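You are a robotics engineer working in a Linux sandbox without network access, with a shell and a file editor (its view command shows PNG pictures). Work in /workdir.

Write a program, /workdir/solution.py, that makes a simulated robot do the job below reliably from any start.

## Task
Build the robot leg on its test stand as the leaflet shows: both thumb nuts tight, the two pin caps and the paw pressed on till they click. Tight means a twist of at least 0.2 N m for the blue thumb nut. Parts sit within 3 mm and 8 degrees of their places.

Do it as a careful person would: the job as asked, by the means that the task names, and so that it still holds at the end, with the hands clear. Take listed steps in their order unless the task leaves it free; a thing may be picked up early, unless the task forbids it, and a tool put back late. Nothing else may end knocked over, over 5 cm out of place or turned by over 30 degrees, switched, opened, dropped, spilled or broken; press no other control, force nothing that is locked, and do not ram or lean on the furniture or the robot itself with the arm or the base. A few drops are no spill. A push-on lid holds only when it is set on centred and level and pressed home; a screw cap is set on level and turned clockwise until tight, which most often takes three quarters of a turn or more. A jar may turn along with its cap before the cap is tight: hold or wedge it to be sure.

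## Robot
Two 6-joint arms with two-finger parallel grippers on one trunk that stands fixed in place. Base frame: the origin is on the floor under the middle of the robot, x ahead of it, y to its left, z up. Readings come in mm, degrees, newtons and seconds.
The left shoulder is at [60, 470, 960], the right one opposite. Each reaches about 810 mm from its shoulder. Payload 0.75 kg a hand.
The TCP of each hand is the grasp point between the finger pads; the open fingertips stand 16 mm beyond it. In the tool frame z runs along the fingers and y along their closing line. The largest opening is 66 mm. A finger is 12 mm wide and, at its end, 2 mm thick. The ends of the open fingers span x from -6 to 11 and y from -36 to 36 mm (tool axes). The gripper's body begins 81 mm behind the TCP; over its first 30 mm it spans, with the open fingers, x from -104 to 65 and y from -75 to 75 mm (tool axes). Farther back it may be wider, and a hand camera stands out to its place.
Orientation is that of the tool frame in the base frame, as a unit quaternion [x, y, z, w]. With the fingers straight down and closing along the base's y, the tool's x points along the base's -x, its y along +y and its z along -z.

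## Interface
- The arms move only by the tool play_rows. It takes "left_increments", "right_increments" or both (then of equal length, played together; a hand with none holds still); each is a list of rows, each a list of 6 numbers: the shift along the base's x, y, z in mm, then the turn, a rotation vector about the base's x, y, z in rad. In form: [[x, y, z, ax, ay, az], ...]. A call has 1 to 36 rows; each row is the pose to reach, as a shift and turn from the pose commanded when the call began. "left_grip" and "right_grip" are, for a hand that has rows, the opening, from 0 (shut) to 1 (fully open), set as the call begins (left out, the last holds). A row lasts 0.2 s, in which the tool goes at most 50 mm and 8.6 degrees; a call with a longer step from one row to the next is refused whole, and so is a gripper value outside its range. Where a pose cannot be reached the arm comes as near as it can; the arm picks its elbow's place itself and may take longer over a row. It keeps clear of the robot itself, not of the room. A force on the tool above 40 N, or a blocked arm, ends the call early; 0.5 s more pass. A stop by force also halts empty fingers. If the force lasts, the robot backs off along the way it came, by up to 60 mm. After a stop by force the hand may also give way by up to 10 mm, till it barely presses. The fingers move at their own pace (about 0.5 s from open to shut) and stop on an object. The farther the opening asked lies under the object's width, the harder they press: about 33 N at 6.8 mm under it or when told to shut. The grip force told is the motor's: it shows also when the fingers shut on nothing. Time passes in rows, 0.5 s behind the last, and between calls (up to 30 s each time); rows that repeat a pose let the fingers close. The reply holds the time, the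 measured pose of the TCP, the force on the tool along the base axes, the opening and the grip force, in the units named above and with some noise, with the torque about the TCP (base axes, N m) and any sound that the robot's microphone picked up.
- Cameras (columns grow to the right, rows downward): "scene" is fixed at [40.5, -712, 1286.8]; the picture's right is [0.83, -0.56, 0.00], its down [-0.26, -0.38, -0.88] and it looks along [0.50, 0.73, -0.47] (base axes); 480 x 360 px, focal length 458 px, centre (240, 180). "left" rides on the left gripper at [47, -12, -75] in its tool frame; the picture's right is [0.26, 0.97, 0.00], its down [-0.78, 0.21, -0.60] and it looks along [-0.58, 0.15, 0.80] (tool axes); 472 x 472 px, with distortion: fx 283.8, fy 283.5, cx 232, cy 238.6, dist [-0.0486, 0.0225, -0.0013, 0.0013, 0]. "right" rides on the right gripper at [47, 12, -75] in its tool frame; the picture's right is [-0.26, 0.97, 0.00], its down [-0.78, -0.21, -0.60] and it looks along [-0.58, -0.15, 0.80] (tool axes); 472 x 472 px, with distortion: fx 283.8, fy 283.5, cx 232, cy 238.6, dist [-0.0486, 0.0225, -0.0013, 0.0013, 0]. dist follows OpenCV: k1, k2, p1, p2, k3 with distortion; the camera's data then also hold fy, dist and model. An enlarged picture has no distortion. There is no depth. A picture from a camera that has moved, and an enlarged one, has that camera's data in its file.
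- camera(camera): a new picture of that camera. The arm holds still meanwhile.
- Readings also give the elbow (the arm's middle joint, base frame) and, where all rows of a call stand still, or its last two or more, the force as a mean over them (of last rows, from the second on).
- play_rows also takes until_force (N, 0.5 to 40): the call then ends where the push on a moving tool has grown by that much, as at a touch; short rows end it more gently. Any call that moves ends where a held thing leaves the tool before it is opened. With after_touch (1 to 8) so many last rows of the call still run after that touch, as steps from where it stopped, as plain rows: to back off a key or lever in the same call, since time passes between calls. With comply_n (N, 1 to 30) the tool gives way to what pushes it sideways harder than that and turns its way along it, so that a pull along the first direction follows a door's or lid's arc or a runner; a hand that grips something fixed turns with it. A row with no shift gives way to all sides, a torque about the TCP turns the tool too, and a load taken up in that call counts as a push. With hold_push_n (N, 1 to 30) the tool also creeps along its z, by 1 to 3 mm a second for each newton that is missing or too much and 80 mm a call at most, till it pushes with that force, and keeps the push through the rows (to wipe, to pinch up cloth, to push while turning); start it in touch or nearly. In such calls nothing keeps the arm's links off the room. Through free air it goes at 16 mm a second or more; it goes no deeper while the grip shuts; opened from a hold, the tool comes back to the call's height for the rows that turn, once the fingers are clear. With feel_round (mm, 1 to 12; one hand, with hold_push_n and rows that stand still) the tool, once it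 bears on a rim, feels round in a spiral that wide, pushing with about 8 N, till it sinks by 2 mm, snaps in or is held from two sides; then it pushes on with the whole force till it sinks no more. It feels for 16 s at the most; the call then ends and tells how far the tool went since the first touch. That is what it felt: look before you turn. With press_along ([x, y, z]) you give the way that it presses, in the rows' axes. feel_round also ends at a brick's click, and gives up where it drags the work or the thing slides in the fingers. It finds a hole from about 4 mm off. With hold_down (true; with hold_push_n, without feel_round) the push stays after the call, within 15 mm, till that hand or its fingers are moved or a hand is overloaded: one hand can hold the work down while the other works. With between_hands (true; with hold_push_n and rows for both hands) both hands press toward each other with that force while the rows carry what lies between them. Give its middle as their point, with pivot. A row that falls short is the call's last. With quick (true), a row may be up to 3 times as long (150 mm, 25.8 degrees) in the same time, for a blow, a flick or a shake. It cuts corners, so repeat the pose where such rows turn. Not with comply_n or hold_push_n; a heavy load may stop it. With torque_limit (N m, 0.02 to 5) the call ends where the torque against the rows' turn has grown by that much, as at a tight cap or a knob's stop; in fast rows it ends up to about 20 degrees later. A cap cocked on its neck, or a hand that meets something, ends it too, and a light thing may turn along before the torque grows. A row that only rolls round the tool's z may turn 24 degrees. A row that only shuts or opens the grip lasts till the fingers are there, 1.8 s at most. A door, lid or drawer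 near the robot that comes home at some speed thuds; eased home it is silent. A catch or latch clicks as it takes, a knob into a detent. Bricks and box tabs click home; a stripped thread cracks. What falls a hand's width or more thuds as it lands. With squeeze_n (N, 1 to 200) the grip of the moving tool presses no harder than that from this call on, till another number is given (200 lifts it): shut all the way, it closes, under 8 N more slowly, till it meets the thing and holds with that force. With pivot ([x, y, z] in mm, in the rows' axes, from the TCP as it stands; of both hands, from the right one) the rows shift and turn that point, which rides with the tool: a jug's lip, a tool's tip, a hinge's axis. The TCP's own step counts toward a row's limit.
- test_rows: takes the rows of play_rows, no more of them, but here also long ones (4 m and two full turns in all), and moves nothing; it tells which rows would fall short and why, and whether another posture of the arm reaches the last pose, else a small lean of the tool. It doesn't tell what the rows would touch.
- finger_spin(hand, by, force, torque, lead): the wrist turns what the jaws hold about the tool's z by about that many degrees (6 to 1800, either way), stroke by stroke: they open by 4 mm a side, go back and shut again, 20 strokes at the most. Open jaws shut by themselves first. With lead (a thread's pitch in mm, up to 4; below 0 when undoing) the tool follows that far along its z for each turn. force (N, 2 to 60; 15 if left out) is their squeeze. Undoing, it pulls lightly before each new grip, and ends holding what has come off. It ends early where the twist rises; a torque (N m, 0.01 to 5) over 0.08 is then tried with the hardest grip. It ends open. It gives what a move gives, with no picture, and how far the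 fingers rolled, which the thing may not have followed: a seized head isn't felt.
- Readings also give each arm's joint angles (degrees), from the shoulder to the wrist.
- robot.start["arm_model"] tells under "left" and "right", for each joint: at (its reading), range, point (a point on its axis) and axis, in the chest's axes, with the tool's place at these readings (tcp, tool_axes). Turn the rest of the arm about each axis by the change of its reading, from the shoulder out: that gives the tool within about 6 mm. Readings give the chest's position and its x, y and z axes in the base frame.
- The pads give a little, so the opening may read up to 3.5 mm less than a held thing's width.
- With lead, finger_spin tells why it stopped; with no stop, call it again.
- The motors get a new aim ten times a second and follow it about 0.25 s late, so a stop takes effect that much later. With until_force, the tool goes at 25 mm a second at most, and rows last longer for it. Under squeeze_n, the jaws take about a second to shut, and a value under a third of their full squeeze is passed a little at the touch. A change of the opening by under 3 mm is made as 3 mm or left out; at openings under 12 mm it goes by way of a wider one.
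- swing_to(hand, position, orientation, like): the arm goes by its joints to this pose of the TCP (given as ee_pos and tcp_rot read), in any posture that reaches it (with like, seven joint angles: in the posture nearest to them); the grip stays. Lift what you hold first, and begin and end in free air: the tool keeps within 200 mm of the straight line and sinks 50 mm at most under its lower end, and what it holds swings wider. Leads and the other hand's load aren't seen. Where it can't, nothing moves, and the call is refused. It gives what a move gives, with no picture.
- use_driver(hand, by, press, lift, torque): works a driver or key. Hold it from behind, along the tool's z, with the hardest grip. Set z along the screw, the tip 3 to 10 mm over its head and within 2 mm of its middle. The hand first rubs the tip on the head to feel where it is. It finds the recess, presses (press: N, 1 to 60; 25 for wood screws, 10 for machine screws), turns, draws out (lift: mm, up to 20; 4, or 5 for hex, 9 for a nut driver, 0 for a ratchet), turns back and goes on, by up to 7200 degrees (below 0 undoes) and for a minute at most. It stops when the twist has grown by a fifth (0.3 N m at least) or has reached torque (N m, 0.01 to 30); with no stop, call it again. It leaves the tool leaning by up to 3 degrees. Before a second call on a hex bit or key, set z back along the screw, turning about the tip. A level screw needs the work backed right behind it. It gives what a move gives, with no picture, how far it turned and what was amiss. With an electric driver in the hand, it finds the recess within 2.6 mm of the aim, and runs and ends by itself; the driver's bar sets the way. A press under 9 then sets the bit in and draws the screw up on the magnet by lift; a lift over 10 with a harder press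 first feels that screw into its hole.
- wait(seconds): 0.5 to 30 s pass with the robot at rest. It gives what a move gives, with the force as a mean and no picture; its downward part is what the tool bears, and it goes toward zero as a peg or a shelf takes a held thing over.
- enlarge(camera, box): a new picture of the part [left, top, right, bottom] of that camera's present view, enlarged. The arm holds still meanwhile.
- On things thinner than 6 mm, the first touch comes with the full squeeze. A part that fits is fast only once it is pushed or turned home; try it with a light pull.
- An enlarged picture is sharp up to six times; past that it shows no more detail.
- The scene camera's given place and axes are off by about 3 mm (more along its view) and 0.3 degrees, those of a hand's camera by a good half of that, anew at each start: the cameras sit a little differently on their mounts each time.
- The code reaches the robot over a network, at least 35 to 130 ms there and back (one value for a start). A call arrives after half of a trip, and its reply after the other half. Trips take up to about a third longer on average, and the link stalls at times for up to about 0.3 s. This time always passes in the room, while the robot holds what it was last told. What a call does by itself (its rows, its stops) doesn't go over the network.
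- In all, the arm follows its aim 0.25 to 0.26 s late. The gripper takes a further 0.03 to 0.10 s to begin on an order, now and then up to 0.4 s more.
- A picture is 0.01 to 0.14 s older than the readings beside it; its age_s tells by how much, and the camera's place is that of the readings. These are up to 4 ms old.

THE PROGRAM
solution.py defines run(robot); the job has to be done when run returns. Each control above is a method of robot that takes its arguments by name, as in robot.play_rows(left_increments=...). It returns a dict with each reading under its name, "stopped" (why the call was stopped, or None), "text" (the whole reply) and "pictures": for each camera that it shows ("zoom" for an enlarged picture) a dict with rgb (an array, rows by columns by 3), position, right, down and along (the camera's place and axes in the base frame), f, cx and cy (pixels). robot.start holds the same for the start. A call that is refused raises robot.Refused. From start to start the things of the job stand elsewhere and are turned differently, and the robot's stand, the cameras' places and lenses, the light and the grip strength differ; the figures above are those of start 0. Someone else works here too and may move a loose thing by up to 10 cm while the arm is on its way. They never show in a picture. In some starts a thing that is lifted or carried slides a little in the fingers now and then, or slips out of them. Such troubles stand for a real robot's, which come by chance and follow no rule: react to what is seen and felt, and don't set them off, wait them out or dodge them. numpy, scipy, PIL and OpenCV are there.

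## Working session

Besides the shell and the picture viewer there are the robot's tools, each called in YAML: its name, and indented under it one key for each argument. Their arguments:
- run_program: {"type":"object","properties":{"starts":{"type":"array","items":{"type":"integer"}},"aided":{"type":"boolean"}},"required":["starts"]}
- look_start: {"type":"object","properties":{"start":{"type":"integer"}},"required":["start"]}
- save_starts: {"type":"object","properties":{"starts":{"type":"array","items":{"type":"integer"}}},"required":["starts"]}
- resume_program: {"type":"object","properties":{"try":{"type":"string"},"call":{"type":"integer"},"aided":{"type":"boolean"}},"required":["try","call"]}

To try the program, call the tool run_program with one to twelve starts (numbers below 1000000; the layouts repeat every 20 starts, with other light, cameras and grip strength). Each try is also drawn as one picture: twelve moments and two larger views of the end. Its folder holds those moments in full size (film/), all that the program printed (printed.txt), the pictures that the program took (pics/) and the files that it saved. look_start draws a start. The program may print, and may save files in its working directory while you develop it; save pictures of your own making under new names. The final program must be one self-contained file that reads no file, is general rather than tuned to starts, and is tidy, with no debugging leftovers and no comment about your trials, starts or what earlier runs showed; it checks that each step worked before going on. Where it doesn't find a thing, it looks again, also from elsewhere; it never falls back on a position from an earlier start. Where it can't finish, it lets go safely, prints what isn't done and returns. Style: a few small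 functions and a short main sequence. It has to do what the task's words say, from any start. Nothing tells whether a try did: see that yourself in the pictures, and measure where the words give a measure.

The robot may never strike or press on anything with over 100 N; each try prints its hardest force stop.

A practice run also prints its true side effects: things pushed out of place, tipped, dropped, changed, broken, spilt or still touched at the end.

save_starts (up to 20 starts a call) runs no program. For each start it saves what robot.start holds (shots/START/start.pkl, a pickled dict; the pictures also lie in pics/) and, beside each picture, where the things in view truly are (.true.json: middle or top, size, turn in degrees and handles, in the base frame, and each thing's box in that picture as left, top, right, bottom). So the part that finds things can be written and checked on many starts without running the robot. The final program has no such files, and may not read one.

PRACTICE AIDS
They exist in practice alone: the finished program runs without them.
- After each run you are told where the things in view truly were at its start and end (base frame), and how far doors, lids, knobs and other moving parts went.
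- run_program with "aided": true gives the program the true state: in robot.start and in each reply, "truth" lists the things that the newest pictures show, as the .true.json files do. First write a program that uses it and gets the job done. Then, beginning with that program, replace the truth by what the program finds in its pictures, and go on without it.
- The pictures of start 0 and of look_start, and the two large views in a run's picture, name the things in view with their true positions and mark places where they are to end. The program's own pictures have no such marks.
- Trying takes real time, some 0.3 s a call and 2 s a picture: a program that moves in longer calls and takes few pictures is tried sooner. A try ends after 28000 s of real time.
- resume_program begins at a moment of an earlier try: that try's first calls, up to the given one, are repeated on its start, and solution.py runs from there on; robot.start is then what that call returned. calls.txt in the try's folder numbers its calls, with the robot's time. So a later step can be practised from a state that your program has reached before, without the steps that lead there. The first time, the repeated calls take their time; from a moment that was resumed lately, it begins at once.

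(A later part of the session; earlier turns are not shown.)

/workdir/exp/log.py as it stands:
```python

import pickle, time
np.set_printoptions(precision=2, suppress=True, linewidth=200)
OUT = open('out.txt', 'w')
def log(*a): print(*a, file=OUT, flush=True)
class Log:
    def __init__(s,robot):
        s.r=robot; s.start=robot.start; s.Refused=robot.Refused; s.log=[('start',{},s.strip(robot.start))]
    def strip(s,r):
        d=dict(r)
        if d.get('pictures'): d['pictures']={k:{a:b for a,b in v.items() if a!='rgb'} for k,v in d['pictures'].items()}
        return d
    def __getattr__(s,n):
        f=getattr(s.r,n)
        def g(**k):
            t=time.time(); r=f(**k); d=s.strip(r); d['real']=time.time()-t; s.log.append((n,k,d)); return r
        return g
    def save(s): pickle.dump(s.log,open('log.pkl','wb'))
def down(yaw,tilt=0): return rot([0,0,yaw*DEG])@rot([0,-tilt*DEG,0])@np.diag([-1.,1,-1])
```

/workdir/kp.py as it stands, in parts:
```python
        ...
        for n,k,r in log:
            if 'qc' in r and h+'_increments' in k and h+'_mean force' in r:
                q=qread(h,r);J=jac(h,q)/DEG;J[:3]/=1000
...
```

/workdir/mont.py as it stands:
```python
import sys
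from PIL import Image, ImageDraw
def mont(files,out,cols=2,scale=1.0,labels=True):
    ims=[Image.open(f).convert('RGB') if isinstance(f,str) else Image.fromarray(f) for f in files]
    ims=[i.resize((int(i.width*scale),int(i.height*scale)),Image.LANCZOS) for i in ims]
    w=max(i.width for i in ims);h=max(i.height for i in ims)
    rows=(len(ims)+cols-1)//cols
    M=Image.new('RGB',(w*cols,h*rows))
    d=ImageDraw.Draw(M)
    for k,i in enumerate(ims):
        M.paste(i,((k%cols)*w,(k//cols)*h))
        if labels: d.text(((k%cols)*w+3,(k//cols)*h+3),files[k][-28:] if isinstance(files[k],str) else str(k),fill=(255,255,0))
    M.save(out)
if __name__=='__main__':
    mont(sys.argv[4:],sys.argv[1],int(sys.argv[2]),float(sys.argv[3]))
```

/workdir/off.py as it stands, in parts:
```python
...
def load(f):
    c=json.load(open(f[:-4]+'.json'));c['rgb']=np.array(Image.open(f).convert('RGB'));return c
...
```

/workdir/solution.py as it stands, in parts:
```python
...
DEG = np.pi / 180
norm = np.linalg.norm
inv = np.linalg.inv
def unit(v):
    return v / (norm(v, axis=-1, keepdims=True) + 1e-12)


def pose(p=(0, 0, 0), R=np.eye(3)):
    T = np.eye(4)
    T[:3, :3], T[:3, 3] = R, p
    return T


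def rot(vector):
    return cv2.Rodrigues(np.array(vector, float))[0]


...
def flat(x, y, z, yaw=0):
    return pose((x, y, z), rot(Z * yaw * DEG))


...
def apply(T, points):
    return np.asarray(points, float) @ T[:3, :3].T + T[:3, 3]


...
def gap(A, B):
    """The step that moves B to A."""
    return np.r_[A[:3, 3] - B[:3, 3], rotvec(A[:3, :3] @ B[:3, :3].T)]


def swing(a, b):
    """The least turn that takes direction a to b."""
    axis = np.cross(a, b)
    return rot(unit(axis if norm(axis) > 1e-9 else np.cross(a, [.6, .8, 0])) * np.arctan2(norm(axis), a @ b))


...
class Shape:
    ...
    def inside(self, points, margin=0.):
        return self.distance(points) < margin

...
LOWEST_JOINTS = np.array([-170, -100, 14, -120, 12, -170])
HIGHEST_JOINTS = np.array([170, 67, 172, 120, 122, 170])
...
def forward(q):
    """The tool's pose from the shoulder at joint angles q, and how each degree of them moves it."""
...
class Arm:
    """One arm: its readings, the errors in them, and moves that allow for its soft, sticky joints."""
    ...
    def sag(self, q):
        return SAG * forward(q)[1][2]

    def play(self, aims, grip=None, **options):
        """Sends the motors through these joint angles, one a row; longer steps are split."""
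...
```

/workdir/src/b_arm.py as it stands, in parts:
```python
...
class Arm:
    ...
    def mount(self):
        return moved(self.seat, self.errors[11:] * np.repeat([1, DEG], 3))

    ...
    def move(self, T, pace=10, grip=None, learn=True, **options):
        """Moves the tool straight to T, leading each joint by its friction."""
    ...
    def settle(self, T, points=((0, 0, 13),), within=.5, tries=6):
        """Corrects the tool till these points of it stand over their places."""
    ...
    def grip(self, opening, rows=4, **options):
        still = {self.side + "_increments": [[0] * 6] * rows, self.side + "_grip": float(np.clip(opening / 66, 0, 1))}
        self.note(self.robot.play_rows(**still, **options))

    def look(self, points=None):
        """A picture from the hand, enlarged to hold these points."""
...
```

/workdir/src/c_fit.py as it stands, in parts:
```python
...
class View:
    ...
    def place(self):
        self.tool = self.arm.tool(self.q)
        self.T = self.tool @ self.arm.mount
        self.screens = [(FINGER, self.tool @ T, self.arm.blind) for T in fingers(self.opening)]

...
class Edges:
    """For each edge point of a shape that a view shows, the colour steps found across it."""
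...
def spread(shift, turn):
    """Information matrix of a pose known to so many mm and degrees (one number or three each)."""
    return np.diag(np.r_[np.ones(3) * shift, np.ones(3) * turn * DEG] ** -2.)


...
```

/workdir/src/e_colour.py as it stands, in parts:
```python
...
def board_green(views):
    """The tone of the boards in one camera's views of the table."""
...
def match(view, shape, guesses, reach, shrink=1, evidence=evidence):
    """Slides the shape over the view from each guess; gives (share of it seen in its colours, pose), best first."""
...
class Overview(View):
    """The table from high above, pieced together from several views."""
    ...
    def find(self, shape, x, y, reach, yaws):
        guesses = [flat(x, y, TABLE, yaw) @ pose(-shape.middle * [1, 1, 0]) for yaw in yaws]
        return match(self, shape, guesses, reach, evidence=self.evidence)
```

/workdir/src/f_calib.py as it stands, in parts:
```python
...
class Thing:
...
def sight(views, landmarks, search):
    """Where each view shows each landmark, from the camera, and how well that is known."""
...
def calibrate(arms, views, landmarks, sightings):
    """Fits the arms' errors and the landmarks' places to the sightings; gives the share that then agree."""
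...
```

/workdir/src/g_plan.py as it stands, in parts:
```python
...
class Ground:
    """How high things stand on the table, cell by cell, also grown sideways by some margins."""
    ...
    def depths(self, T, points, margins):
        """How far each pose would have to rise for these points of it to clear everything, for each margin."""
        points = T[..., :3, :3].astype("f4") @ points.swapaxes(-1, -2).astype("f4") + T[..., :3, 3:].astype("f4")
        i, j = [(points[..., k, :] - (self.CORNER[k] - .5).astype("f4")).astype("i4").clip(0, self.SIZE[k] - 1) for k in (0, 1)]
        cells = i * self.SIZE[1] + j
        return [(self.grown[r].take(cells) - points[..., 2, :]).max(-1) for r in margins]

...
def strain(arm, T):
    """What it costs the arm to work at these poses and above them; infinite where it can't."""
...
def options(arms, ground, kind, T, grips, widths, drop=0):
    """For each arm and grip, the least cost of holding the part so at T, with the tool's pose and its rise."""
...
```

```bash
cd /workdir && cat > src/h_cell.py <<'E'


# ---------------------------------------------------------------- the work place

# point looked at, distance, roll and lean of the hand
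SURVEY = dict(
    left=[((440, 410), 330, 0, (0, 0)), ((430, 380), 300, 110, (0, -15)), ((470, 400), 300, -100, (20, 10)),
          ((400, 130), 360, -20, (-5, 0)), ((470, 80), 330, 130, (20, 10)), ((440, 60), 340, -110, (15, -20)),
          ((540, 60), 360, 30, (15, 15)), ((330, 40), 330, 70, (5, -15))],
    right=[((340, -240), 330, -40, (0, 0)), ((450, -280), 300, 100, (5, -15)), ((600, -230), 330, -20, (5, 0)),
           ((440, -170), 300, -130, (20, 15)), ((340, -60), 330, 40, (0, -10)), ((460, 40), 360, 130, (25, 10)),
           ((580, -70), 340, -70, (15, 0)), ((410, -170), 310, -10, (-8, 0))])
DOWN = np.diag([-1., 1, -1])


class Trouble(Exception):
    """A step did not work."""


def raised(T, height):
    return pose(Z * height) @ T


def viewing(arm, point, distance, roll, lean):
    """The tool's pose from which its camera has the point in the free upper half of its picture."""
    reach = point - arm.shoulder[:3, 3]
    R = rot(Z * np.arctan2(reach[1], reach[0])) @ rot(np.r_[lean[1], -lean[0], 0] * DEG) @ rot(Z * roll * DEG) @ DOWN
    return pose(point - R @ (unit(np.array([-.27, 0, 1])) * distance + arm.mount[:3, 3]), R)


class Cell:
    """Both arms and all that is known about the things on the table."""

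    def __init__(self, robot):
        self.arms = [Arm(robot, "left"), Arm(robot, "right")]
        self.things, self.parked = [], set()

    def ground(self, without=None):
        return Ground([thing for thing in self.things if thing is not without and thing.T is not None])

    def screens(self, without=None, margin=.5):
        return [(thing.shape, thing.T, margin) for thing in self.things if thing is not without and thing.T is not None]

    def park(self, arm):
        if arm not in self.parked:
            self.travel(arm, pose((280, 440 * arm.sign, 1120), DOWN), park=True)
            self.parked.add(arm)

    def travel(self, arm, T, load=None, grip=None, park=False):
        """Takes the hand, and a part in it, to T over everything on the table."""
        if not park:
            self.park(self.arms[arm is self.arms[0]])
            self.parked.discard(arm)
        ground, finger = self.ground(load), SKIN + Y * 33
        hand = np.vstack([finger, finger * [1, -1, 1], SKIN, PALM.probes])
        if load:
            hand = np.vstack([hand, apply(inv(load.grip), load.shape.probes)])

        def rise(tool):
            return max(ground.depths(tool, hand, [25])[0] + 15, TABLE + 60 - apply(tool, hand)[:, 2].min(), 0)

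        def joints(tool):
            return arm.joints(tool).clip(LOWEST_JOINTS, HIGHEST_JOINTS)

        start, end = joints(raised(arm.tool(), rise(arm.tool()))), joints(raised(T, rise(T)))
        path = np.linspace(start, end, int((abs(end - start) * [1, 1, 1, .5, .5, .5]).max() / 3) + 2)
        for q in [*path, *path]:
            q[1] += rise(arm.tool(q)) / forward(q)[1][2, 1]
        arm.play([q + arm.sag(q) + arm.trim for q in [*path, path[-1]]], grip)
        if not park:
            arm.move(T, pace=20)

    def survey(self):
        """Looks over the table with both hands, finds the stand and the boards, and from them the arms' errors."""
        views = []
        for arm in self.arms:
            for point, *posture in SURVEY[arm.side]:
                self.travel(arm, viewing(arm, np.array([*point, TABLE + 10.]), *posture), grip=66)
                views.append(arm.look())
            arm.green = board_green(views[-len(SURVEY[arm.side]):])
        overview = Overview(views)
        self.stand = Thing("stand", STAND, overview.find(STAND, 480, 110, 200, range(0, 360, 6))[0][1])
        self.boards = [Thing("board", BOARD, overview.find(BOARD, 480, y, 140, range(-120, -59, 5))[0][1]) for y in (390, -190)]
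        landmarks = [self.stand, *self.boards]
        for search in 45, 15, 0:
            agreed = calibrate(self.arms, views, landmarks, sight(views, landmarks, search))
        for arm in self.arms:
            arm.blind = 1.5
        for view in views:
            view.place()
        foot = Overview(views).find(LEAFLET_FOOT, 720, 110, 130, range(-15, 16, 5))[0][1]
        self.things = [*landmarks, Thing("leaflet", LEAFLET, foot)]
        log('agreed', len(agreed), (agreed < 4).sum(), foot[:2, 3])  # DEV
        return views

    def resting_places(self, part, ground):
        """Poses in which the part could be put down for a new grip, where both arms reach it."""
        near_edge = min(apply(board.T, board.shape.corners)[:, 0].min() for board in self.boards)
        cells = np.mgrid[near_edge:620:5, -200:240:5].reshape(2, -1).T.astype(int)
        heights = ground.grown[1]
        steps = cv2.morphologyEx(heights, cv2.MORPH_GRADIENT, np.ones((3, 3))) > .5
        room = cv2.distanceTransform((~steps).astype("u1"), cv2.DIST_L2, 3)[tuple((cells - ground.CORNER).T)]
        level = heights[tuple((cells - ground.CORNER).T)]
        far = np.max([norm(cells - arm.shoulder[:2, 3], axis=1) for arm in self.arms], 0)
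        on_stand = STAND.inside(apply(inv(self.stand.T), np.c_[cells, level - 1]))
        best = np.argmax(np.minimum(room - part.shape.radius, 40) - (far - 560).clip(0) / 4 - 40 * on_stand - 1e3 * (level > TABLE + 12))
        ups = [Z] if part.T[2, 2] > -.3 or part.name in ("bearing", "spacer") else [Z, Y]
        for up in ups:
            for yaw in [0] if part.kind.round and up is Z else range(0, 360, 30):
                T = flat(*cells[best], level[best], yaw) @ pose(R=swing(up, Z)) @ pose(-part.shape.middle)
                yield raised(T, level[best] - apply(T, part.shape.corners)[:, 2].min())

    def route(self, part, goal, drop):
        """The arm and grip with which to take the part, and the pose to take it to: the goal or a resting place."""
        kind, ground = part.kind, self.ground(part)

        def costs(T, drop=0):
            return options(self.arms, ground, kind, T, kind.grips, kind.widths, drop)

        (take, tools, _), leave = costs(part.T), costs(goal, drop)[0] + kind.costs
        routes = [(take + leave, goal)]
        if routes[0][0].min() > leave.min() + 1.5:
            rests = list(self.resting_places(part, ground))
            holds = [costs(T)[0] for T in rests]
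            onward = [(hold + leave).min() + 1.2 for hold in holds]
            onward = [min(own, *[(hold + other + kind.costs).min() + then + 1.2 for other, then in zip(holds, onward)])
                      for hold, own in zip(holds, onward)]
            routes += [(take + hold + kind.costs + then, T) for hold, then, T in zip(holds, onward, rests)]
        cost, T = min(routes, key=lambda route: route[0].min())
        log('route', part.name, np.round([r[0].min() for r in routes], 1), leave.min(1))  # DEV
        if not np.isfinite(cost.min()):
            raise Trouble(f"no way to grip the {part.name}")
        a, g = np.unravel_index(cost.argmin(), cost.shape)
        return self.arms[a], tools[a, g], kind.widths[g], T

    def measure(self, part, views, shift, turn, reach):
        """Fits a thing that lies still to these views."""
        fit = Fit(part.shape, part.T, views, spread(shift, turn), reach, self.screens(part))
        log('  measure', part.name, round(fit.score, 2), fit.count, gap(fit.T, part.T) / [1, 1, 1, DEG, DEG, DEG])  # DEV
        return fit

    def measure_in_hand(self, arm, part, reach=4):
        guess = arm.tool() @ inv(part.grip)
        view = arm.look(apply(guess, part.shape.corners + unit(part.shape.corners - part.shape.middle) * reach))
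        fit = Fit(part.shape, view.tool @ inv(part.grip), [view], spread(reach / 3, reach / 2), reach)
        log('  in hand', part.name, round(fit.score, 2), fit.count, gap(fit.T, view.tool @ inv(part.grip)) / [1, 1, 1, DEG, DEG, DEG], arm.opening)  # DEV
        part.grip = inv(fit.T) @ view.tool
        return fit.score

    def pick(self, arm, part, tool, width):
        self.travel(arm, raised(tool, 45), grip=66)
        fit = self.measure(part, [arm.look(apply(part.T, part.shape.corners * 1.2))], (3, 3, .5), (.5, .5, 3), 5)
        tool, part.T = fit.T @ inv(part.T) @ tool, fit.T
        arm.move(raised(tool, 22), grip=width + SLACK + 2)
        arm.move(raised(tool, 8), pace=5)
        arm.move(raised(tool, 1), pace=4)
        arm.settle(tool, within=1, tries=2)
        log('  at grip', gap(arm.tool(), tool) / [1, 1, 1, DEG, DEG, DEG], 'tilt', round(np.arccos(-tool[2, 2]) / DEG), (inv(tool) @ part.T @ [*part.shape.middle, 1])[:3])  # DEV
        arm.grip(0)
        part.grip, part.width = inv(part.T) @ arm.tool(), width
        log('  shut', arm.opening, width, arm.reply[arm.side + '_grip_force'], gap(arm.tool(), tool)[:3])  # DEV
        arm.move(raised(arm.tool(), 40))
        part.T = None
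        self.measure_in_hand(arm, part)

    def hold_at(self, arm, part, goal, drop):
        """The tool's pose that sets the held part at the goal, and by how much it has to stay above that."""
        cost, tools, rises = options([arm], self.ground(part), part.kind, goal, part.grip[None], np.array([part.width]), drop + 3)
        if not np.isfinite(cost[0, 0]):
            raise Trouble(f"the {part.name} sits badly in the fingers")
        return tools[0, 0], rises[0, 0]

    def let_go(self, arm, part):
        part.T = arm.tool() @ inv(part.grip)
        arm.grip(part.width + SLACK)
        arm.move(raised(arm.tool(), 45))

    def put_down(self, arm, part, T):
        tool, _ = self.hold_at(arm, part, T, 0)
        self.travel(arm, raised(tool, 20), part)
        arm.move(raised(tool, 5), pace=5)
        arm.move(raised(tool, -1.5), pace=3, learn=False)
        log('  down', gap(arm.tool(), tool) / [1, 1, 1, DEG, DEG, DEG])  # DEV
        self.let_go(arm, part)
        part.T = tool @ inv(part.grip)
E
cat > exp/e11.py <<'E'
STEPS=[('frame',flat(0,0,36.5),46.5,'stand'),('servo',flat(42,0,17.8),26.7,'frame'),('crank',flat(52,0,53.7),7.6,'servo'),('bearing',flat(167,0,44.5),25.5,'frame'),
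 ('shin',flat(167,0,46.5),7,'bearing'),('bearing',flat(167,0,56.5),13.5,'shin'),('rod',flat(52+LEVER[0],LEVER[1],61.5),13,'shin'),
 ('cap',flat(52+LEVER[0],LEVER[1],67.5),7,'rod'),('cap',flat(167+LEVER[0],LEVER[1],67.5),7,'rod'),('spacer',flat(0,0,44.5),38.5,'stand'),('spacer',flat(107,0,44.5),38.5,'stand'),
 ('cover',flat(0,0,64.5),18.5,'stand'),('nut',flat(0,0,70.5),12.5,'cover'),('nut',flat(107,0,70.5),12.5,'cover'),('paw',flat(167+FOOT[0],FOOT[1],61.5),10,'shin')]
def insert(cell,arm,part,local,entry,carrier):
    goal=cell.stand.T@local
    tool,rise=cell.hold_at(arm,part,goal,6);goal=tool@inv(part.grip)
    cell.travel(arm,raised(tool,max(entry+14,40)),part)
    cell.measure_in_hand(arm,part,2)
    around=apply(goal,part.shape.corners);around=np.vstack([around+d for d in ((25,25,0),(-25,25,0),(25,-25,0),(-25,-25,entry))])
    view=arm.look(around);view.screens.append((part.shape,view.tool@inv(part.grip),1))
    fit=cell.measure(carrier,[view],(1,1,.3),(.1,.1,.5),2)
    goal=fit.T@inv(carrier.T)@goal;tool=goal@part.grip
    pts=apply(inv(part.grip),[(0,0,0)]+{'frame':[(107,0,0)],'rod':[(115,0,0)],'cover':[(107,0,0)],'shin':[(56,-47,0)]}.get(part.name,[]))
    def show(t): log('  ',t,(apply(arm.tool(),pts)-apply(tool,pts)).ravel(),gap(arm.tool(),tool)[3:]/DEG,arm.reply.get(arm.side+'_mean force'),arm.reply['stopped'])
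    for k in range(5):
        arm.move(raised(tool,entry+5),pace=5);ok=arm.settle(raised(tool,entry+4),pts,.45);show(f'settled {ok}')
        arm.move(raised(tool,max(entry-7,rise-2)),pace=2,learn=False);show('entered')
        if arm.tool()[2,3]-tool[2,3]<entry-3: break
        arm.look(apply(raised(goal,entry),part.shape.corners*1.5))
        arm.move(raised(tool,entry+8),pace=5);cell.measure_in_hand(arm,part,2);tool=goal@part.grip
    else: raise Trouble('no entry')
    if entry-7>rise: arm.move(raised(tool,rise-1),pace=4,learn=False);show(f'down {rise:.1f}')
    cell.let_go(arm,part);part.T=goal;arm.grip(66)
    fit=cell.measure(part,[arm.look(apply(goal,part.shape.corners*1.3))],(1,1,2),(1,1,2),4)
    if abs(fit.T[2,3]-goal[2,3])>3: raise Trouble('not down')
    part.T=pose(fit.T[:3,3]*[1,1,0]+goal[:3,3]*Z,rot(Z*gap(fit.T,goal)[5])@goal[:3,:3])
def run(robot):
    robot=Log(robot)
    try:
        cell=Cell(robot);cell.survey();tr=robot.start['truth']
        G=cell.stand.T@inv(truthpose([t for t in tr if 'stand' in t['name']][0]));G[2,3]=0
        parts=[]
        for t in tr:
            n=t['name'].split()[-1]
            if n in KINDS: p=Thing(n,KINDS[n].shape,G@truthpose(t));p.kind=KINDS[n];parts.append(p)
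        cell.things+=parts;done={'stand':cell.stand}
        for n,local,entry,on in STEPS[:7]:
            part=[p for p in parts if p.name==n][0];parts.remove(part);goal=cell.stand.T@local
            for _ in range(3):
                arm,tool,width,T=cell.route(part,goal,6);log(' ',arm.side,'call',len(robot.log));cell.pick(arm,part,tool,width)
                if T is goal: break
                cell.put_down(arm,part,T)
            insert(cell,arm,part,local,entry,done[on]);done[n]=part
    except Trouble as e: print(n,e)
    finally: robot.save()
E
cat >> exp/log.py <<'E'
def truthpose(t):
    n=t['name'].split()[-1];sh=STAND if n=='stand' else KINDS[n].shape;R=rot(Z*t['yaw']*DEG);return pose(np.array(t['centre'])-R@sh.middle,R)
_Fit=Fit.__init__;NF=[0]
def _fit(s,shape,guess,views,prior,reach=4.,screens=(),finest=.15,anchor=None):
    _Fit(s,shape,guess,views,prior,reach,screens,finest,anchor)
    if finest<.3:
        v=views[-1];im=v.rgb.copy();e=Edges(v,shape,s.T,.5,screens,most=300)
        if len(e.index):
            for u,w in zip(e.pixels,e.match(s.T,.15)[1]): cv2.circle(im,tuple(np.round(u*16).astype(int)),14,(0,255,0) if w>.25 else (255,0,0),-1,cv2.LINE_AA,4)
        NF[0]+=1;cv2.imwrite(f'fit{NF[0]:03d}.jpg',im[...,::-1]);print(f'#{NF[0]}',end='',file=OUT)
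Fit.__init__=_fit
E
cat > mk <<'E'
#!/bin/sh
cat src/*.py exp/log.py exp/$1.py > solution.py; python -c "import ast;ast.parse(open('solution.py').read())"
E
chmod +x mk; ./mk e11
```

```text
(no output)
```

run_program:
  starts: [21,27]
  aided: true

```text
start 21: the program ran to its end; ended at 415 s after 247 calls; force stops 0; side effects: leg bearing is still touched; picture: runs/014_start21/film.png
truly, at the start (base frame, mm): leg test stand middle [477.0, 41.0, 782.0], turned -1.0 degrees; dark thigh frame middle [348.0, 420.0, 776.0], turned -94.0 degrees; purple knee servo middle [385.0, -98.0, 773.0], turned -143.0 degrees; orange crank middle [475.0, -144.0, 761.0], turned -58.0 degrees; small knee bearing middle [491.0, -213.0, 754.0], turned 115.0 degrees; small knee bearing middle [304.0, -62.0, 743.0], turned 165.0 degrees; pale shin middle [537.0, 403.0, 765.0], turned -54.0 degrees; orange link rod middle [406.0, 415.0, 762.0], turned -94.0 degrees; aluminium spacer middle [318.0, -249.0, 761.0], turned -108.0 degrees; aluminium spacer middle [470.0, -96.0, 761.0], turned 89.0 degrees; white thigh cover middle [462.0, 411.0, 762.0], turned -94.0 degrees; white pin cap middle [357.0, -172.0, 756.0], turned 108.0 degrees; white pin cap middle [319.0, -285.0, 756.0], turned -19.0 degrees; blue thumb nut middle [610.0, -64.0, 747.0], turned -162.0 degrees; blue thumb nut middle [562.0, -189.0, 758.0], turned -102.0 degrees; black rubber paw middle [495.0, -290.0, 760.0], turned 139.0 degrees
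truly, at the end (base frame, mm): leg test stand middle [477.0, 41.0, 782.0], turned -1.0 degrees; dark thigh frame middle [438.0, 59.0, 795.0], turned -2.0 degrees; purple knee servo middle [397.0, 60.0, 781.0], turned -1.0 degrees; orange crank middle [403.0, 72.0, 805.0], turned -4.0 degrees; small knee bearing middle [522.0, 59.0, 819.0], turned -109.0 degrees; small knee bearing middle [304.0, -62.0, 743.0], turned 165.0 degrees; pale shin middle [537.0, 403.0, 765.0], turned -54.0 degrees; orange link rod middle [406.0, 415.0, 762.0], turned -94.0 degrees; aluminium spacer middle [318.0, -249.0, 761.0], turned -108.0 degrees; aluminium spacer middle [470.0, -96.0, 761.0], turned 89.0 degrees; white thigh cover middle [462.0, 411.0, 762.0], turned -94.0 degrees; white pin cap middle [357.0, -172.0, 756.0], turned 108.0 degrees; black rubber paw middle [495.0, -290.0, 760.0], turned 139.0 degrees; leg leaflet middle [735.0, 100.0, 873.0], turned -90.0 degrees; leg fittings board middle [455.0, -195.0, 753.0], turned -90.0 degrees; leg frame board middle [450.0, 412.0, 753.0], turned -94.0 degrees
bearing no entry

start 27: the program ran to its end; ended at 455 s after 263 calls; force stops 0; side effects: none; picture: runs/014_start27/film.png
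truly, at the start (base frame, mm): leg test stand middle [391.0, 108.0, 782.0], turned -86.0 degrees; dark thigh frame middle [303.0, 396.0, 776.0], turned -90.0 degrees; purple knee servo middle [384.0, -127.0, 773.0], turned -29.0 degrees; orange crank middle [314.0, -86.0, 761.0], turned 137.0 degrees; small knee bearing middle [268.0, 11.0, 743.0], turned -171.0 degrees; small knee bearing middle [368.0, -196.0, 754.0], turned -126.0 degrees; pale shin middle [493.0, 393.0, 765.0], turned -50.0 degrees; orange link rod middle [361.0, 395.0, 762.0], turned -90.0 degrees; aluminium spacer middle [279.0, -256.0, 761.0], turned -25.0 degrees; aluminium spacer middle [261.0, -25.0, 750.0], turned -109.0 degrees; white thigh cover middle [417.0, 396.0, 762.0], turned -90.0 degrees; white pin cap middle [443.0, -128.0, 756.0], turned 104.0 degrees; white pin cap middle [348.0, -309.0, 756.0], turned -106.0 degrees; blue thumb nut middle [501.0, -107.0, 758.0], turned -102.0 degrees; blue thumb nut middle [477.0, -302.0, 758.0], turned -90.0 degrees; black rubber paw middle [275.0, -301.0, 760.0], turned 73.0 degrees
truly, at the end (base frame, mm): leg test stand middle [391.0, 108.0, 782.0], turned -86.0 degrees; dark thigh frame middle [405.0, 147.0, 795.0], turned -86.0 degrees; purple knee servo middle [403.0, 189.0, 781.0], turned -86.0 degrees; orange crank middle [414.0, 184.0, 805.0], turned -86.0 degrees; pale shin middle [393.0, 28.0, 802.0], turned -85.0 degrees; orange link rod middle [432.0, 135.0, 806.0], turned 94.0 degrees; aluminium spacer middle [279.0, -256.0, 761.0], turned -25.0 degrees; aluminium spacer middle [261.0, -25.0, 750.0], turned -109.0 degrees; white thigh cover middle [417.0, 396.0, 762.0], turned -90.0 degrees; white pin cap middle [443.0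, -128.0, 756.0], turned 104.0 degrees; white pin cap middle [348.0, -309.0, 756.0], turned -106.0 degrees; blue thumb nut middle [501.0, -107.0, 758.0], turned -102.0 degrees; blue thumb nut middle [477.0, -302.0, 758.0], turned -90.0 degrees; black rubber paw middle [275.0, -301.0, 760.0], turned 73.0 degrees; leg leaflet middle [679.0, 69.0, 873.0], turned -92.0 degrees; leg frame board middle [405.0, 395.0, 753.0], turned -90.0 degrees
```

```bash
cd /workdir && cut -c1-170 runs/014_start27/out.txt | sed 's/  */ /g'; echo; tail -32 runs/014_start21/out.txt | sed 's/  */ /g'
```

```text
agreed 28 28 [574.52 78. ]
route frame [0.1] [0.03 0.73]
 left call 56
#1 measure frame 0.54 477 [ 0.64 0.27 -0.11 0.14 -0.05 -0.1 ]
 at grip [-0.64 0.47 -0.05 0.33 -0.02 0.33] tilt 10 [-17.93 0. -6.64]
 shut 33.9 35.0 31.1 [-0.64 0.57 -0.25]
#2 in hand frame 0.64 403 [-0.98 0.05 -0.64 -0.01 0. 0.24] 33.9
#3 in hand frame 0.57 402 [ 0.04 0.04 0.09 0.06 -0.21 -0.01] 33.9
#4 measure stand 0.69 199 [ 0.24 0.51 0.21 -0.04 0.01 0.04]
 settled True [-0.11 0.33 51.13 0.15 0.35 50.84] [ 0.16 -0.03 0.14] None None
 entered [-0.02 -0.44 41.2 -0.16 -0.45 40.8 ] [ 0.22 -0.09 -0.07] None None
 down 0.0 [ 0.06 -0.43 0.5 -0.1 -0.45 0.5 ] [ 0. -0.04 -0.08] None None
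#5 measure frame 0.66 444 [ 0.4 -0.25 0.83 0.03 0.14 -0.05]
route servo [2.8] [1.81 inf]
 left call 79
#6 measure servo 0.55 308 [-0.27 -0.44 0.03 -0.31 0.18 -0.1 ]
 at grip [ 0.87 -2.18 2.73 -0.48 -0.27 -0.04] tilt 40 [-4.09 0. 19.49]
 shut 19.1 19.8 30.7 [ 0.97 -2.89 3.73]
#7 in hand servo 0.42 378 [-0.72 -1.2 0.07 0.85 -0.67 -0.23] 19.1
#8 in hand servo 0.42 366 [ 0. -0.28 -0.56 -0.2 -0.22 0.12] 19.1
#9 measure frame 0.41 87 [-0.2 -0.16 0.1 -0.01 0. 0.17]
 settled False [ 0.31 -0.58 31.66] [-0.25 -0.03 -0.11] None None
 entered [-0.09 0.85 19.54] [ 0.04 -0.17 -0.24] None None
 down 0.0 [ 1.41 -0.73 1.19] [-0.18 -0.54 -0.65] None None
#10 measure servo 0.49 441 [ 0.34 -0.61 1.46 -0.03 0.92 -0.49]
route crank [0.8] [0.29 inf]
 left call 108
#11 measure crank 0.51 257 [-0.78 -0.46 0.11 -0.04 0.15 -0.02]
 at grip [ 0.09 -0.2 0.79 0.04 -0.05 -0.37] tilt 10 [11.29 0.61 10.69]
 shut 17.6 19 30.8 [ 0.5 -0. 0.5]
#12 in hand crank 0.57 245 [ 0.91 0.21 -0.67 -0.12 -0.28 -0.79] 17.6
#13 in hand crank 0.54 244 [-0. 0.05 0.13 0.03 -0.05 -0.09] 17.6
#14 measure servo 0.53 139 [ 0.7 0.68 0.01 -0.01 0.01 -0.01]
 settled True [-0.32 0.21 11.41] [-0.07 -0.04 -0.3 ] None None
 entered [ 3.73 -0.1 8.01] [-0.18 -1.16 -0.12] None None
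#15 in hand crank 0.37 238 [-0.21 -0.24 -0.34 -1.58 1.57 0.66] 17.6
 settled True [-0.02 -0.26 11.6 ] [-0.04 -0.07 -0.21] None None
 entered [ 1.34 -0.46 6.69] [-0.24 -0.5 0.31] None None
#16 in hand crank 0.37 235 [-0.16 -0.18 -0.2 -1.22 1.71 -0.04] 17.6
 settled True [ 0.35 0.14 12.48] [ 0.17 -0.06 0.1 ] None None
 entered [ 1.22 -0.2 6.14] [-0.12 -0.5 0.26] None None
#17 in hand crank 0.38 232 [-0.19 -0.26 -0.34 -1.65 1.5 0.02] 17.6
 settled True [-0.3 -0.08 10.56] [0.13 0.04 0.06] None None
 entered [0.41 0.29 1.66] [0.1 0.03 0.24] None None
 down 0.0 [-0.08 -0.04 -0.12] [-0.22 -0.03 0.07] None None
#18 measure crank 0.67 279 [ 1.03 0.19 2.01 0.33 -0.56 -0.54]
route bearing [0.5] [0.54 0.75]
 left call 153
#19 measure bearing 0.5 354 [ 0.39 0.87 -0.6 0. 0.06 0.33]
 at grip [-0.26 0.21 0.68 -0.03 -0.02 0.06] tilt 0 [ 3. 0. 15.]
 shut 20.7 22 30.6 [-0.28 0.2 0.37]
#20 in hand bearing 0.48 281 [-1.15 -0.29 -0.51 0.27 0.06 -0.04] 20.7
#21 in hand bearing 0.42 282 [ 0.01 0.01 0.01 0.1 -0.09 0. ] 20.7
#22 measure frame 0.52 147 [-0.07 0.17 0.08 -0.02 -0.01 -0.08]
 settled True [-0. 0.44 29.53] [ 0.14 0.01 -0.14] None None
 entered [-0.57 0.23 18.94] [ 0.14 0.14 -0.07] None None
 down 0.0 [-0.73 0.33 -0.05] [ 0.15 0.39 -0.03] None None
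#23 measure bearing 0.5 280 [-0.83 0.49 0.83 0.06 -0.34 -0.01]
route shin [0.1] [0.09 0.34]
 left call 176
#24 measure shin 0.54 464 [ 0.8 0.27 0.19 -0.11 -0.08 -0.14]
 at grip [-0.49 0.19 0.99 -0. -0.17 -0.2 ] tilt 0 [-36.48 9.15 8.5 ]
 shut 30.8 32.0 31.0 [-0.6 0.06 0.77]
#25 in hand shin 0.48 468 [-0.54 -0.38 -0.32 0.04 -0.36 -0.37] 30.8
#26 in hand shin 0.48 468 [-0.02 0.05 0.06 0.03 -0.03 0.02] 30.8
#27 measure bearing 0.5 50 [ 0.78 -0.16 -0.01 -0. 0. 0. ]
 settled True [ 0.29 0.23 12.05 0.34 0.2 11.79] [ 0.14 -0.16 0.05] None None
 entered [0.05 0.41 0.35 0.04 0.42 0.12] [ 0.12 -0.14 -0.01] None None
#28 measure shin 0.59 255 [ 1.3 0.43 0.83 -0.04 -0.06 0.02]
route bearing [2.2] [1.66 1.88]
 right call 196
#29 measure bearing 0.53 332 [-1.93 -0.18 0.71 0. -0.04 -0.05]
 at grip [-0.53 -0.65 -1.4 -0.17 0.24 0.12] tilt 30 [-2. 0. 15.]
 shut 20.3 22 31.4 [-1.53 -0.45 -2.1 ]
#30 in hand bearing 0.5 264 [-0.18 0.46 0.42 -0.61 -0.33 -0.02] 20.3
#31 in hand bearing 0.57 264 [-0.03 0.01 -0.01 0.1 0.16 0. ] 20.3
#32 measure shin 0.46 133 [-0.82 -0.28 0.07 0. -0.01 -0.39]
 settled False [ 0.36 0.53 18.05] [0.22 0.14 0.11] None None
 entered [ 2.15 0.67 12.41] [ 0.45 -0.54 0.16] None None
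#33 in hand bearing 0.54 264 [-0.01 0.01 -0.04 0.04 0.14 -0.02] 20.3
 settled False [ 0.16 1.42 19.55] [ 0.07 -0.28 0.13] None None
 entered [ 1.83 -1.44 7.72] [ 0.05 -0.26 -0.23] None None
#34 measure bearing 0.61 280 [ 0.96 -0.14 0.85 0.09 0.02 -0.02]
route rod [0.1] [0.11 0.97]
 left call 235
#35 measure rod 0.61 225 [ 0.78 0.96 0.09 -0.09 -0.15 -0.18]
 at grip [ 0.23 -0.56 -0.43 -0.08 0.18 -0.02] tilt 0 [23. 0. 10.]
 shut 12.9 14 30.9 [ 0.65 -0.45 -0.43]
#36 in hand rod 0.73 127 [ 0.27 -0.61 -0.65 0.11 -1.71 0.38] 12.9
#37 in hand rod 0.51 125 [ 0.16 -0.33 0.35 0.06 -0.04 -0.07] 12.9
#38 measure shin 0.0 0 [0. 0. 0. 0. 0. 0.]
 settled True [ 0.02 -0.21 16.77 0.14 -0.2 16.86] [ 0.04 0.06 -0.06] None None
 entered [-0.57 -0.08 6.3 -0.03 -0.04 6.33] [ 0.02 -0.08 -0.27] None None
 down 0.0 [-0.47 -0.2 1.7 -0.21 -0.18 1.58] [-0.07 0.18 -0.13] None None
#39 measure rod 0.6 216 [-0.2 -0.84 2.32 0.06 0.18 -0.47]

 entered [2.62 3.37 9.95] [ 0.99 -0.74 -0.07] None None
#17 in hand crank 0.52 211 [ 0.01 -0.05 0.02 -0.26 -0.16 0.02] 17.7
 settled False [-0.59 -1.83 8.77] [-0.29 0.14 0.03] None None
 entered [2.27 2.78 9.97] [ 0.39 -0.46 0.26] None None
#18 in hand crank 0.53 218 [ 0.05 -0.06 0.05 -0.61 -0.09 0.15] 17.7
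 settled False [-0.59 -0.32 10.98] [-0.17 0.22 -0.14] None None
 entered [1.22 0.32 2.9 ] [ 0.22 -0.18 0.07] None None
 down 0.0 [1.47 0.33 1.69] [ 0.22 -0.27 -0.22] None None
#19 measure crank 0.58 301 [ 0.96 0.41 2.63 0.64 0.88 -0.71]
route bearing [1.5] [0.74 1.13]
 right call 179
#20 measure bearing 0.54 350 [ 1.68 -0.44 0.69 -0.08 -0.15 0.05]
 at grip [-0.22 -0.34 -2.04 -0.13 0.14 0.16] tilt 40 [-2. 0. 15.]
 shut 20.8 22 33.2 [ 0.57 0.66 -1.65]
#21 in hand bearing 0.49 277 [ 0.17 1.34 -0.01 0.15 -0.4 -0.1 ] 20.5
#22 in hand bearing 0.57 276 [ 0.01 -0.09 -0.04 -0.2 -0.06 -0.04] 20.5
#23 measure frame 0.32 56 [-0. 0.24 0. 0. -0. 0.2 ]
 settled False [ 0.97 0.73 30.24] [ 0.06 -0.16 0.1 ] None None
 entered [ 1.36 1.84 23.59] [ 0.41 -0.55 0.17] None None
#24 in hand bearing 0.55 276 [ 0.01 0.01 -0.02 0.03 -0.12 -0.02] 20.5
 settled False [ 0.9 -0.28 29.31] [ 0.03 -0.32 -0.05] None None
 entered [ 1.06 0.84 25.65] [ 0.39 -0.28 0.09] None None
#25 in hand bearing 0.56 276 [ 0. -0.01 0.02 -0.03 0.03 -0.03] 20.5
 settled False [ 0.34 0.4 30.75] [ 0.32 -0.11 -0.07] None None
 entered [ 1.72 2.96 26.84] [ 0.85 -0.8 0. ] None None
#26 in hand bearing 0.53 276 [-0. -0. -0. 0.03 -0.03 -0.02] 20.5
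 settled True [ 0.17 0.14 30.84] [ 0.11 -0.32 0.08] None None
 entered [ 1.3 0.39 24.15] [ 0.26 -0.06 0.02] None None
#27 in hand bearing 0.56 276 [-0. -0.01 -0. 0.04 0.02 -0.02] 20.5
 settled False [ 0.55 -0.26 29.4 ] [-0.18 -0.24 0.12] None None
 entered [ 1.76 0.5 26.29] [ 0.79 -0.13 -0.35] None None
#28 in hand bearing 0.54 276 [ 0. -0.01 -0.02 -0.01 -0.03 -0.03] 20.5
```

```bash
cd /workdir && cd runs/014_start27 && python ../../mont.py ../../v/a.png 4 0.8 fit00{2,4,7,9}.jpg fit01{3,4,5,8}.jpg fit0{21,22,27,31}.jpg; cd ../014_start21; grep -n -A7 "route servo" out.txt | sed 's/  */ /g';  grep -A12 "route crank" out.txt | sed 's/  */ /g'
```

```text
14:route servo [3.5 inf inf 7.2 inf inf inf inf inf 5.6 5.3 inf inf] [1.84 2.32]
15- right call 81
16-#6 measure servo 0.36 297 [ 1.17 -1.12 0.34 -0.06 0.06 0.02]
17- at grip [ 0.45 0.2 0.08 -0.02 -0.05 0. ] tilt 20 [ 1.89 0. 20.05]
18- shut 19.2 19.8 32.9 [0.45 0.6 0.58]
19-#7 in hand servo 0.38 392 [ 0.73 0.05 0.44 -0.97 -0.91 0.11] 19.2
20-#8 in hand servo 0.48 377 [-0.23 0.87 -0.28 1.52 0.69 0.09] 19.2
21-#9 measure frame 0.41 91 [ 0.15 -0.16 0.07 0. -0.01 -0. ]
route crank [1.9 inf inf inf inf inf inf inf inf inf inf 3.5 3.5] [0.28 0.85]
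 right call 111
#11 measure crank 0.53 299 [ 1.41 -0.7 1.09 0.4 0.05 0.69]
 at grip [-0.16 1.28 0.29 0.38 0. 0.15] tilt 30 [11.96 0.61 15.5 ]
 shut 17.7 19 32.9 [0.04 1.79 0.99]
#12 in hand crank 0.5 212 [-0.52 0.87 0.18 0.25 0.18 -0.92] 17.7
#13 in hand crank 0.51 212 [-0.04 -0. 0.12 0.18 0.02 -0.11] 17.7
#14 measure servo 0.26 14 [-0.11 0.29 0. -0. -0. -0.03]
 settled False [-0.67 -0.48 9.95] [-0.16 0.03 0.16] None None
 entered [-0.33 1.53 9.62] [0.74 0.16 0.13] None None
#15 in hand crank 0.53 212 [-0.02 0.01 0.03 0.06 0.03 -0.04] 17.7
 settled False [ 0.69 1.28 11.58] [ 0.03 0.18 -0.2 ] None None
 entered [1.24 4.02 9.83] [ 0.97 0.07 -0.55] None None
```

View /workdir/v/a.png

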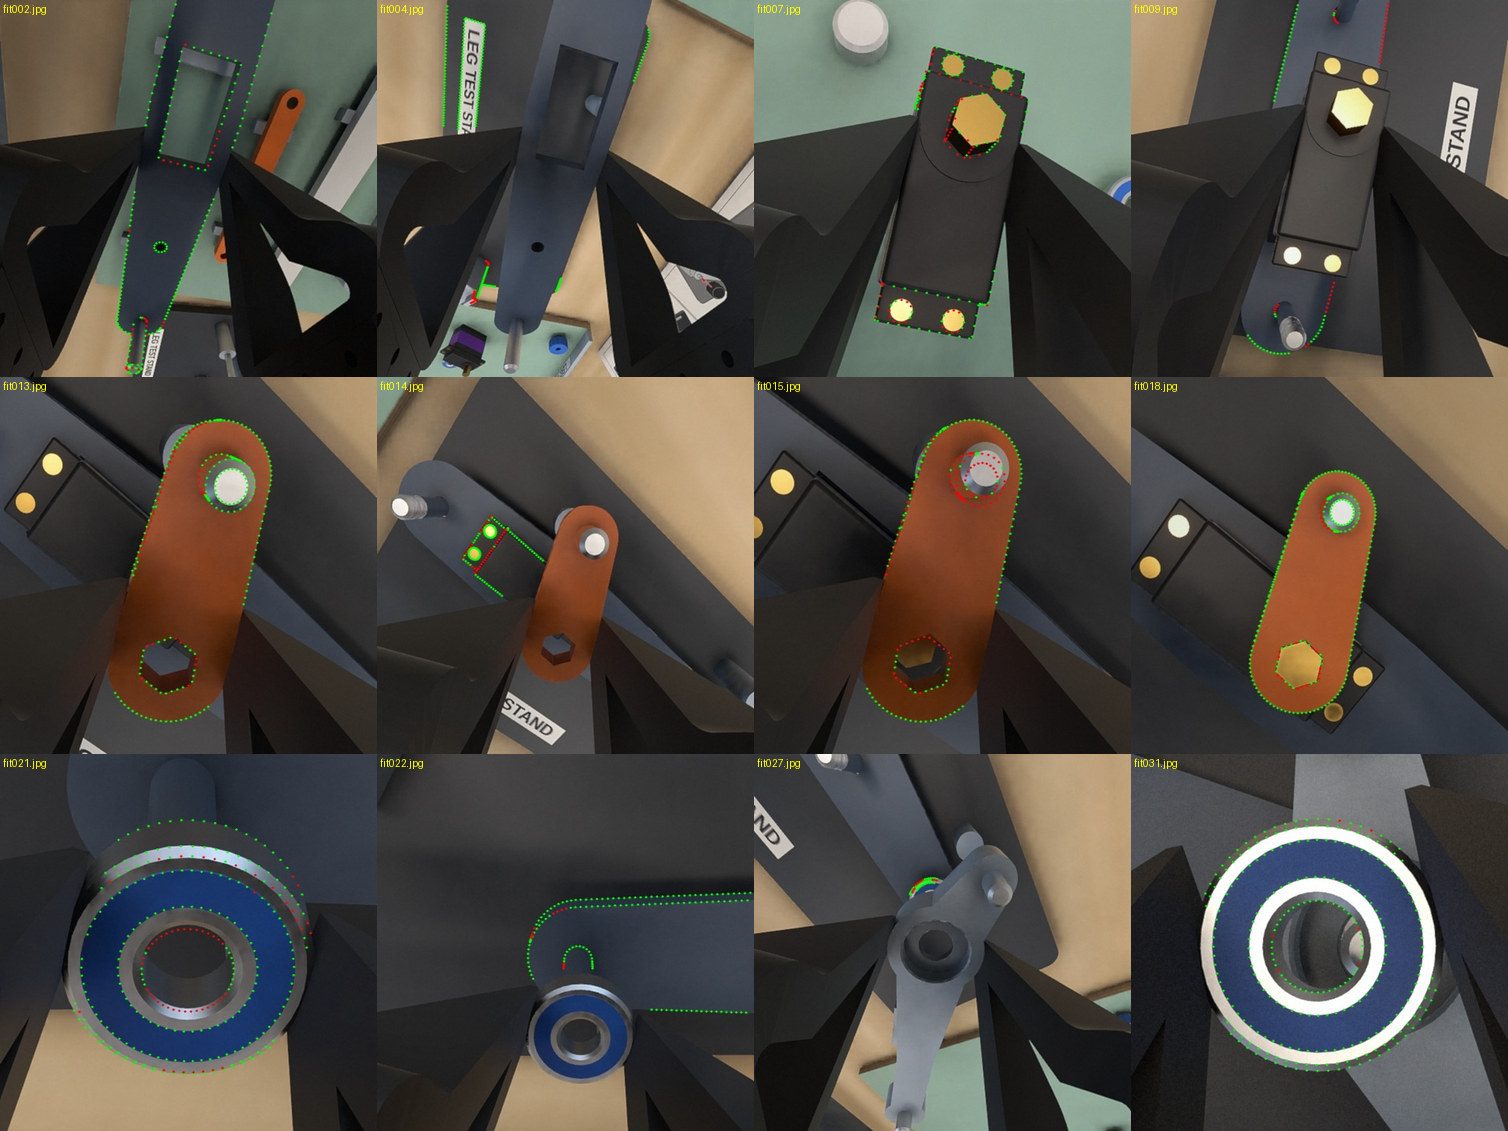

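```bash
cd /workdir && cat > exp/e12.py <<'E'
def run(robot):
    robot=Log(robot)
    try:
        cell=Cell(robot);A=cell.arms[0]
        T=pose((540,40,900),down(-45,0))@pose(R=rot(Y*35*DEG))
        if not np.isfinite(strain(A,T)): T=pose((540,40,900),down(-45,0))@pose(R=rot(-Y*35*DEG))
        cell.travel(A,T);q0=A.joints(T);log(q0,forward(q0)[1][:3].round(1));aim=q0+A.sag(q0)
        log('repeat')
        for k in range(6):
            A.play([aim-2]*2);A.play([aim-1,aim,aim]);log((A.q-q0).round(3).tolist())
        log('stairs')
        for k in range(14):
            A.play([aim-2]*2);A.play([aim-1,aim+k*.02,aim+k*.02]);log(k,(A.q-q0-k*.02).round(3).tolist())
        log('still')
        for k in range(6):
            A.play([aim+13*.02]*5);log((A.q-q0-.26).round(3).tolist(),A.reply['left_mean force'])
        log('ramp')
        for k in range(16):
            A.play([aim+.26+k*.05]*2);log((A.q-q0-.26-k*.05).round(3).tolist())
        log('back')
        for k in range(20):
            A.play([aim+1.01-k*.1]*2);log((A.q-q0-1.01).round(3).tolist())
    finally: robot.save()
E
./mk e12; python - <<'E'
import pickle
log=pickle.load(open('/workdir/runs/014_start27/log.pkl','rb'))
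for n,k,r in log[-1:]:
    for t in r['truth']: print(t['name'],t['centre'],t['size'],t.get('foot_top_z'))
E
```

```text
leg test stand [391.0, 108.0, 782.0] [280.0, 136.0, 84.0] [740.0, 824.0]
dark thigh frame [405.0, 147.0, 795.0] [195.0, 35.0, 34.0] [778.0, 811.0]
purple knee servo [403.0, 189.0, 781.0] [54.0, 20.0, 44.0] [759.0, 803.0]
orange crank [414.0, 184.0, 805.0] [28.0, 42.0, 21.0] [795.0, 816.0]
small knee bearing [411.0, 64.0, 789.0] [22.0, 22.0, 7.0] [786.0, 793.0]
small knee bearing [411.0, 64.0, 800.0] [22.0, 22.0, 7.0] [797.0, 804.0]
pale shin [393.0, 28.0, 802.0] [106.0, 108.0, 28.0] [788.0, 816.0]
orange link rod [432.0, 135.0, 806.0] [129.0, 14.0, 6.0] [803.0, 809.0]
aluminium spacer [279.0, -256.0, 761.0] [15.0, 15.0, 20.0] [751.0, 771.0]
aluminium spacer [261.0, -25.0, 750.0] [15.0, 15.0, 20.0] [740.0, 760.0]
white thigh cover [417.0, 396.0, 762.0] [192.0, 25.0, 6.0] [759.0, 765.0]
white pin cap [443.0, -128.0, 756.0] [16.0, 16.0, 11.0] [751.0, 762.0]
white pin cap [348.0, -309.0, 756.0] [16.0, 16.0, 11.0] [751.0, 762.0]
blue thumb nut [501.0, -107.0, 758.0] [26.0, 26.0, 15.0] [751.0, 766.0]
blue thumb nut [477.0, -302.0, 758.0] [26.0, 26.0, 15.0] [751.0, 766.0]
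black rubber paw [275.0, -301.0, 760.0] [32.0, 32.0, 18.0] [751.0, 769.0]
```

run_program:
  starts: [21]
  aided: true

```text
start 21: the program ran to its end; ended at 102 s after 85 calls; force stops 0; side effects: none; picture: runs/015_start21/film.png
truly, at the start (base frame, mm): leg test stand middle [477.0, 41.0, 782.0], turned -1.0 degrees; dark thigh frame middle [348.0, 420.0, 776.0], turned -94.0 degrees; purple knee servo middle [385.0, -98.0, 773.0], turned -143.0 degrees; orange crank middle [475.0, -144.0, 761.0], turned -58.0 degrees; small knee bearing middle [491.0, -213.0, 754.0], turned 115.0 degrees; small knee bearing middle [304.0, -62.0, 743.0], turned 165.0 degrees; pale shin middle [537.0, 403.0, 765.0], turned -54.0 degrees; orange link rod middle [406.0, 415.0, 762.0], turned -94.0 degrees; aluminium spacer middle [318.0, -249.0, 761.0], turned -108.0 degrees; aluminium spacer middle [470.0, -96.0, 761.0], turned 89.0 degrees; white thigh cover middle [462.0, 411.0, 762.0], turned -94.0 degrees; white pin cap middle [357.0, -172.0, 756.0], turned 108.0 degrees; white pin cap middle [319.0, -285.0, 756.0], turned -19.0 degrees; blue thumb nut middle [610.0, -64.0, 747.0], turned -162.0 degrees; blue thumb nut middle [562.0, -189.0, 758.0], turned -102.0 degrees; black rubber paw middle [495.0, -290.0, 760.0], turned 139.0 degrees
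truly, at the end (base frame, mm): leg test stand middle [477.0, 41.0, 782.0], turned -1.0 degrees; dark thigh frame middle [348.0, 420.0, 776.0], turned -94.0 degrees; purple knee servo middle [385.0, -98.0, 773.0], turned -143.0 degrees; orange crank middle [475.0, -144.0, 761.0], turned -58.0 degrees; small knee bearing middle [491.0, -213.0, 754.0], turned 115.0 degrees; small knee bearing middle [304.0, -62.0, 743.0], turned 165.0 degrees; pale shin middle [537.0, 403.0, 765.0], turned -54.0 degrees; orange link rod middle [406.0, 415.0, 762.0], turned -94.0 degrees; aluminium spacer middle [318.0, -249.0, 761.0], turned -108.0 degrees; aluminium spacer middle [470.0, -96.0, 761.0], turned 89.0 degrees; white thigh cover middle [462.0, 411.0, 762.0], turned -94.0 degrees; white pin cap middle [357.0, -172.0, 756.0], turned 108.0 degrees; white pin cap middle [319.0, -285.0, 756.0], turned -19.0 degrees; blue thumb nut middle [562.0, -189.0, 758.0], turned -102.0 degrees; black rubber paw middle [495.0, -290.0, 760.0], turned 139.0 degrees; leg leaflet middle [735.0, 100.0, 873.0], turned -90.0 degrees
```

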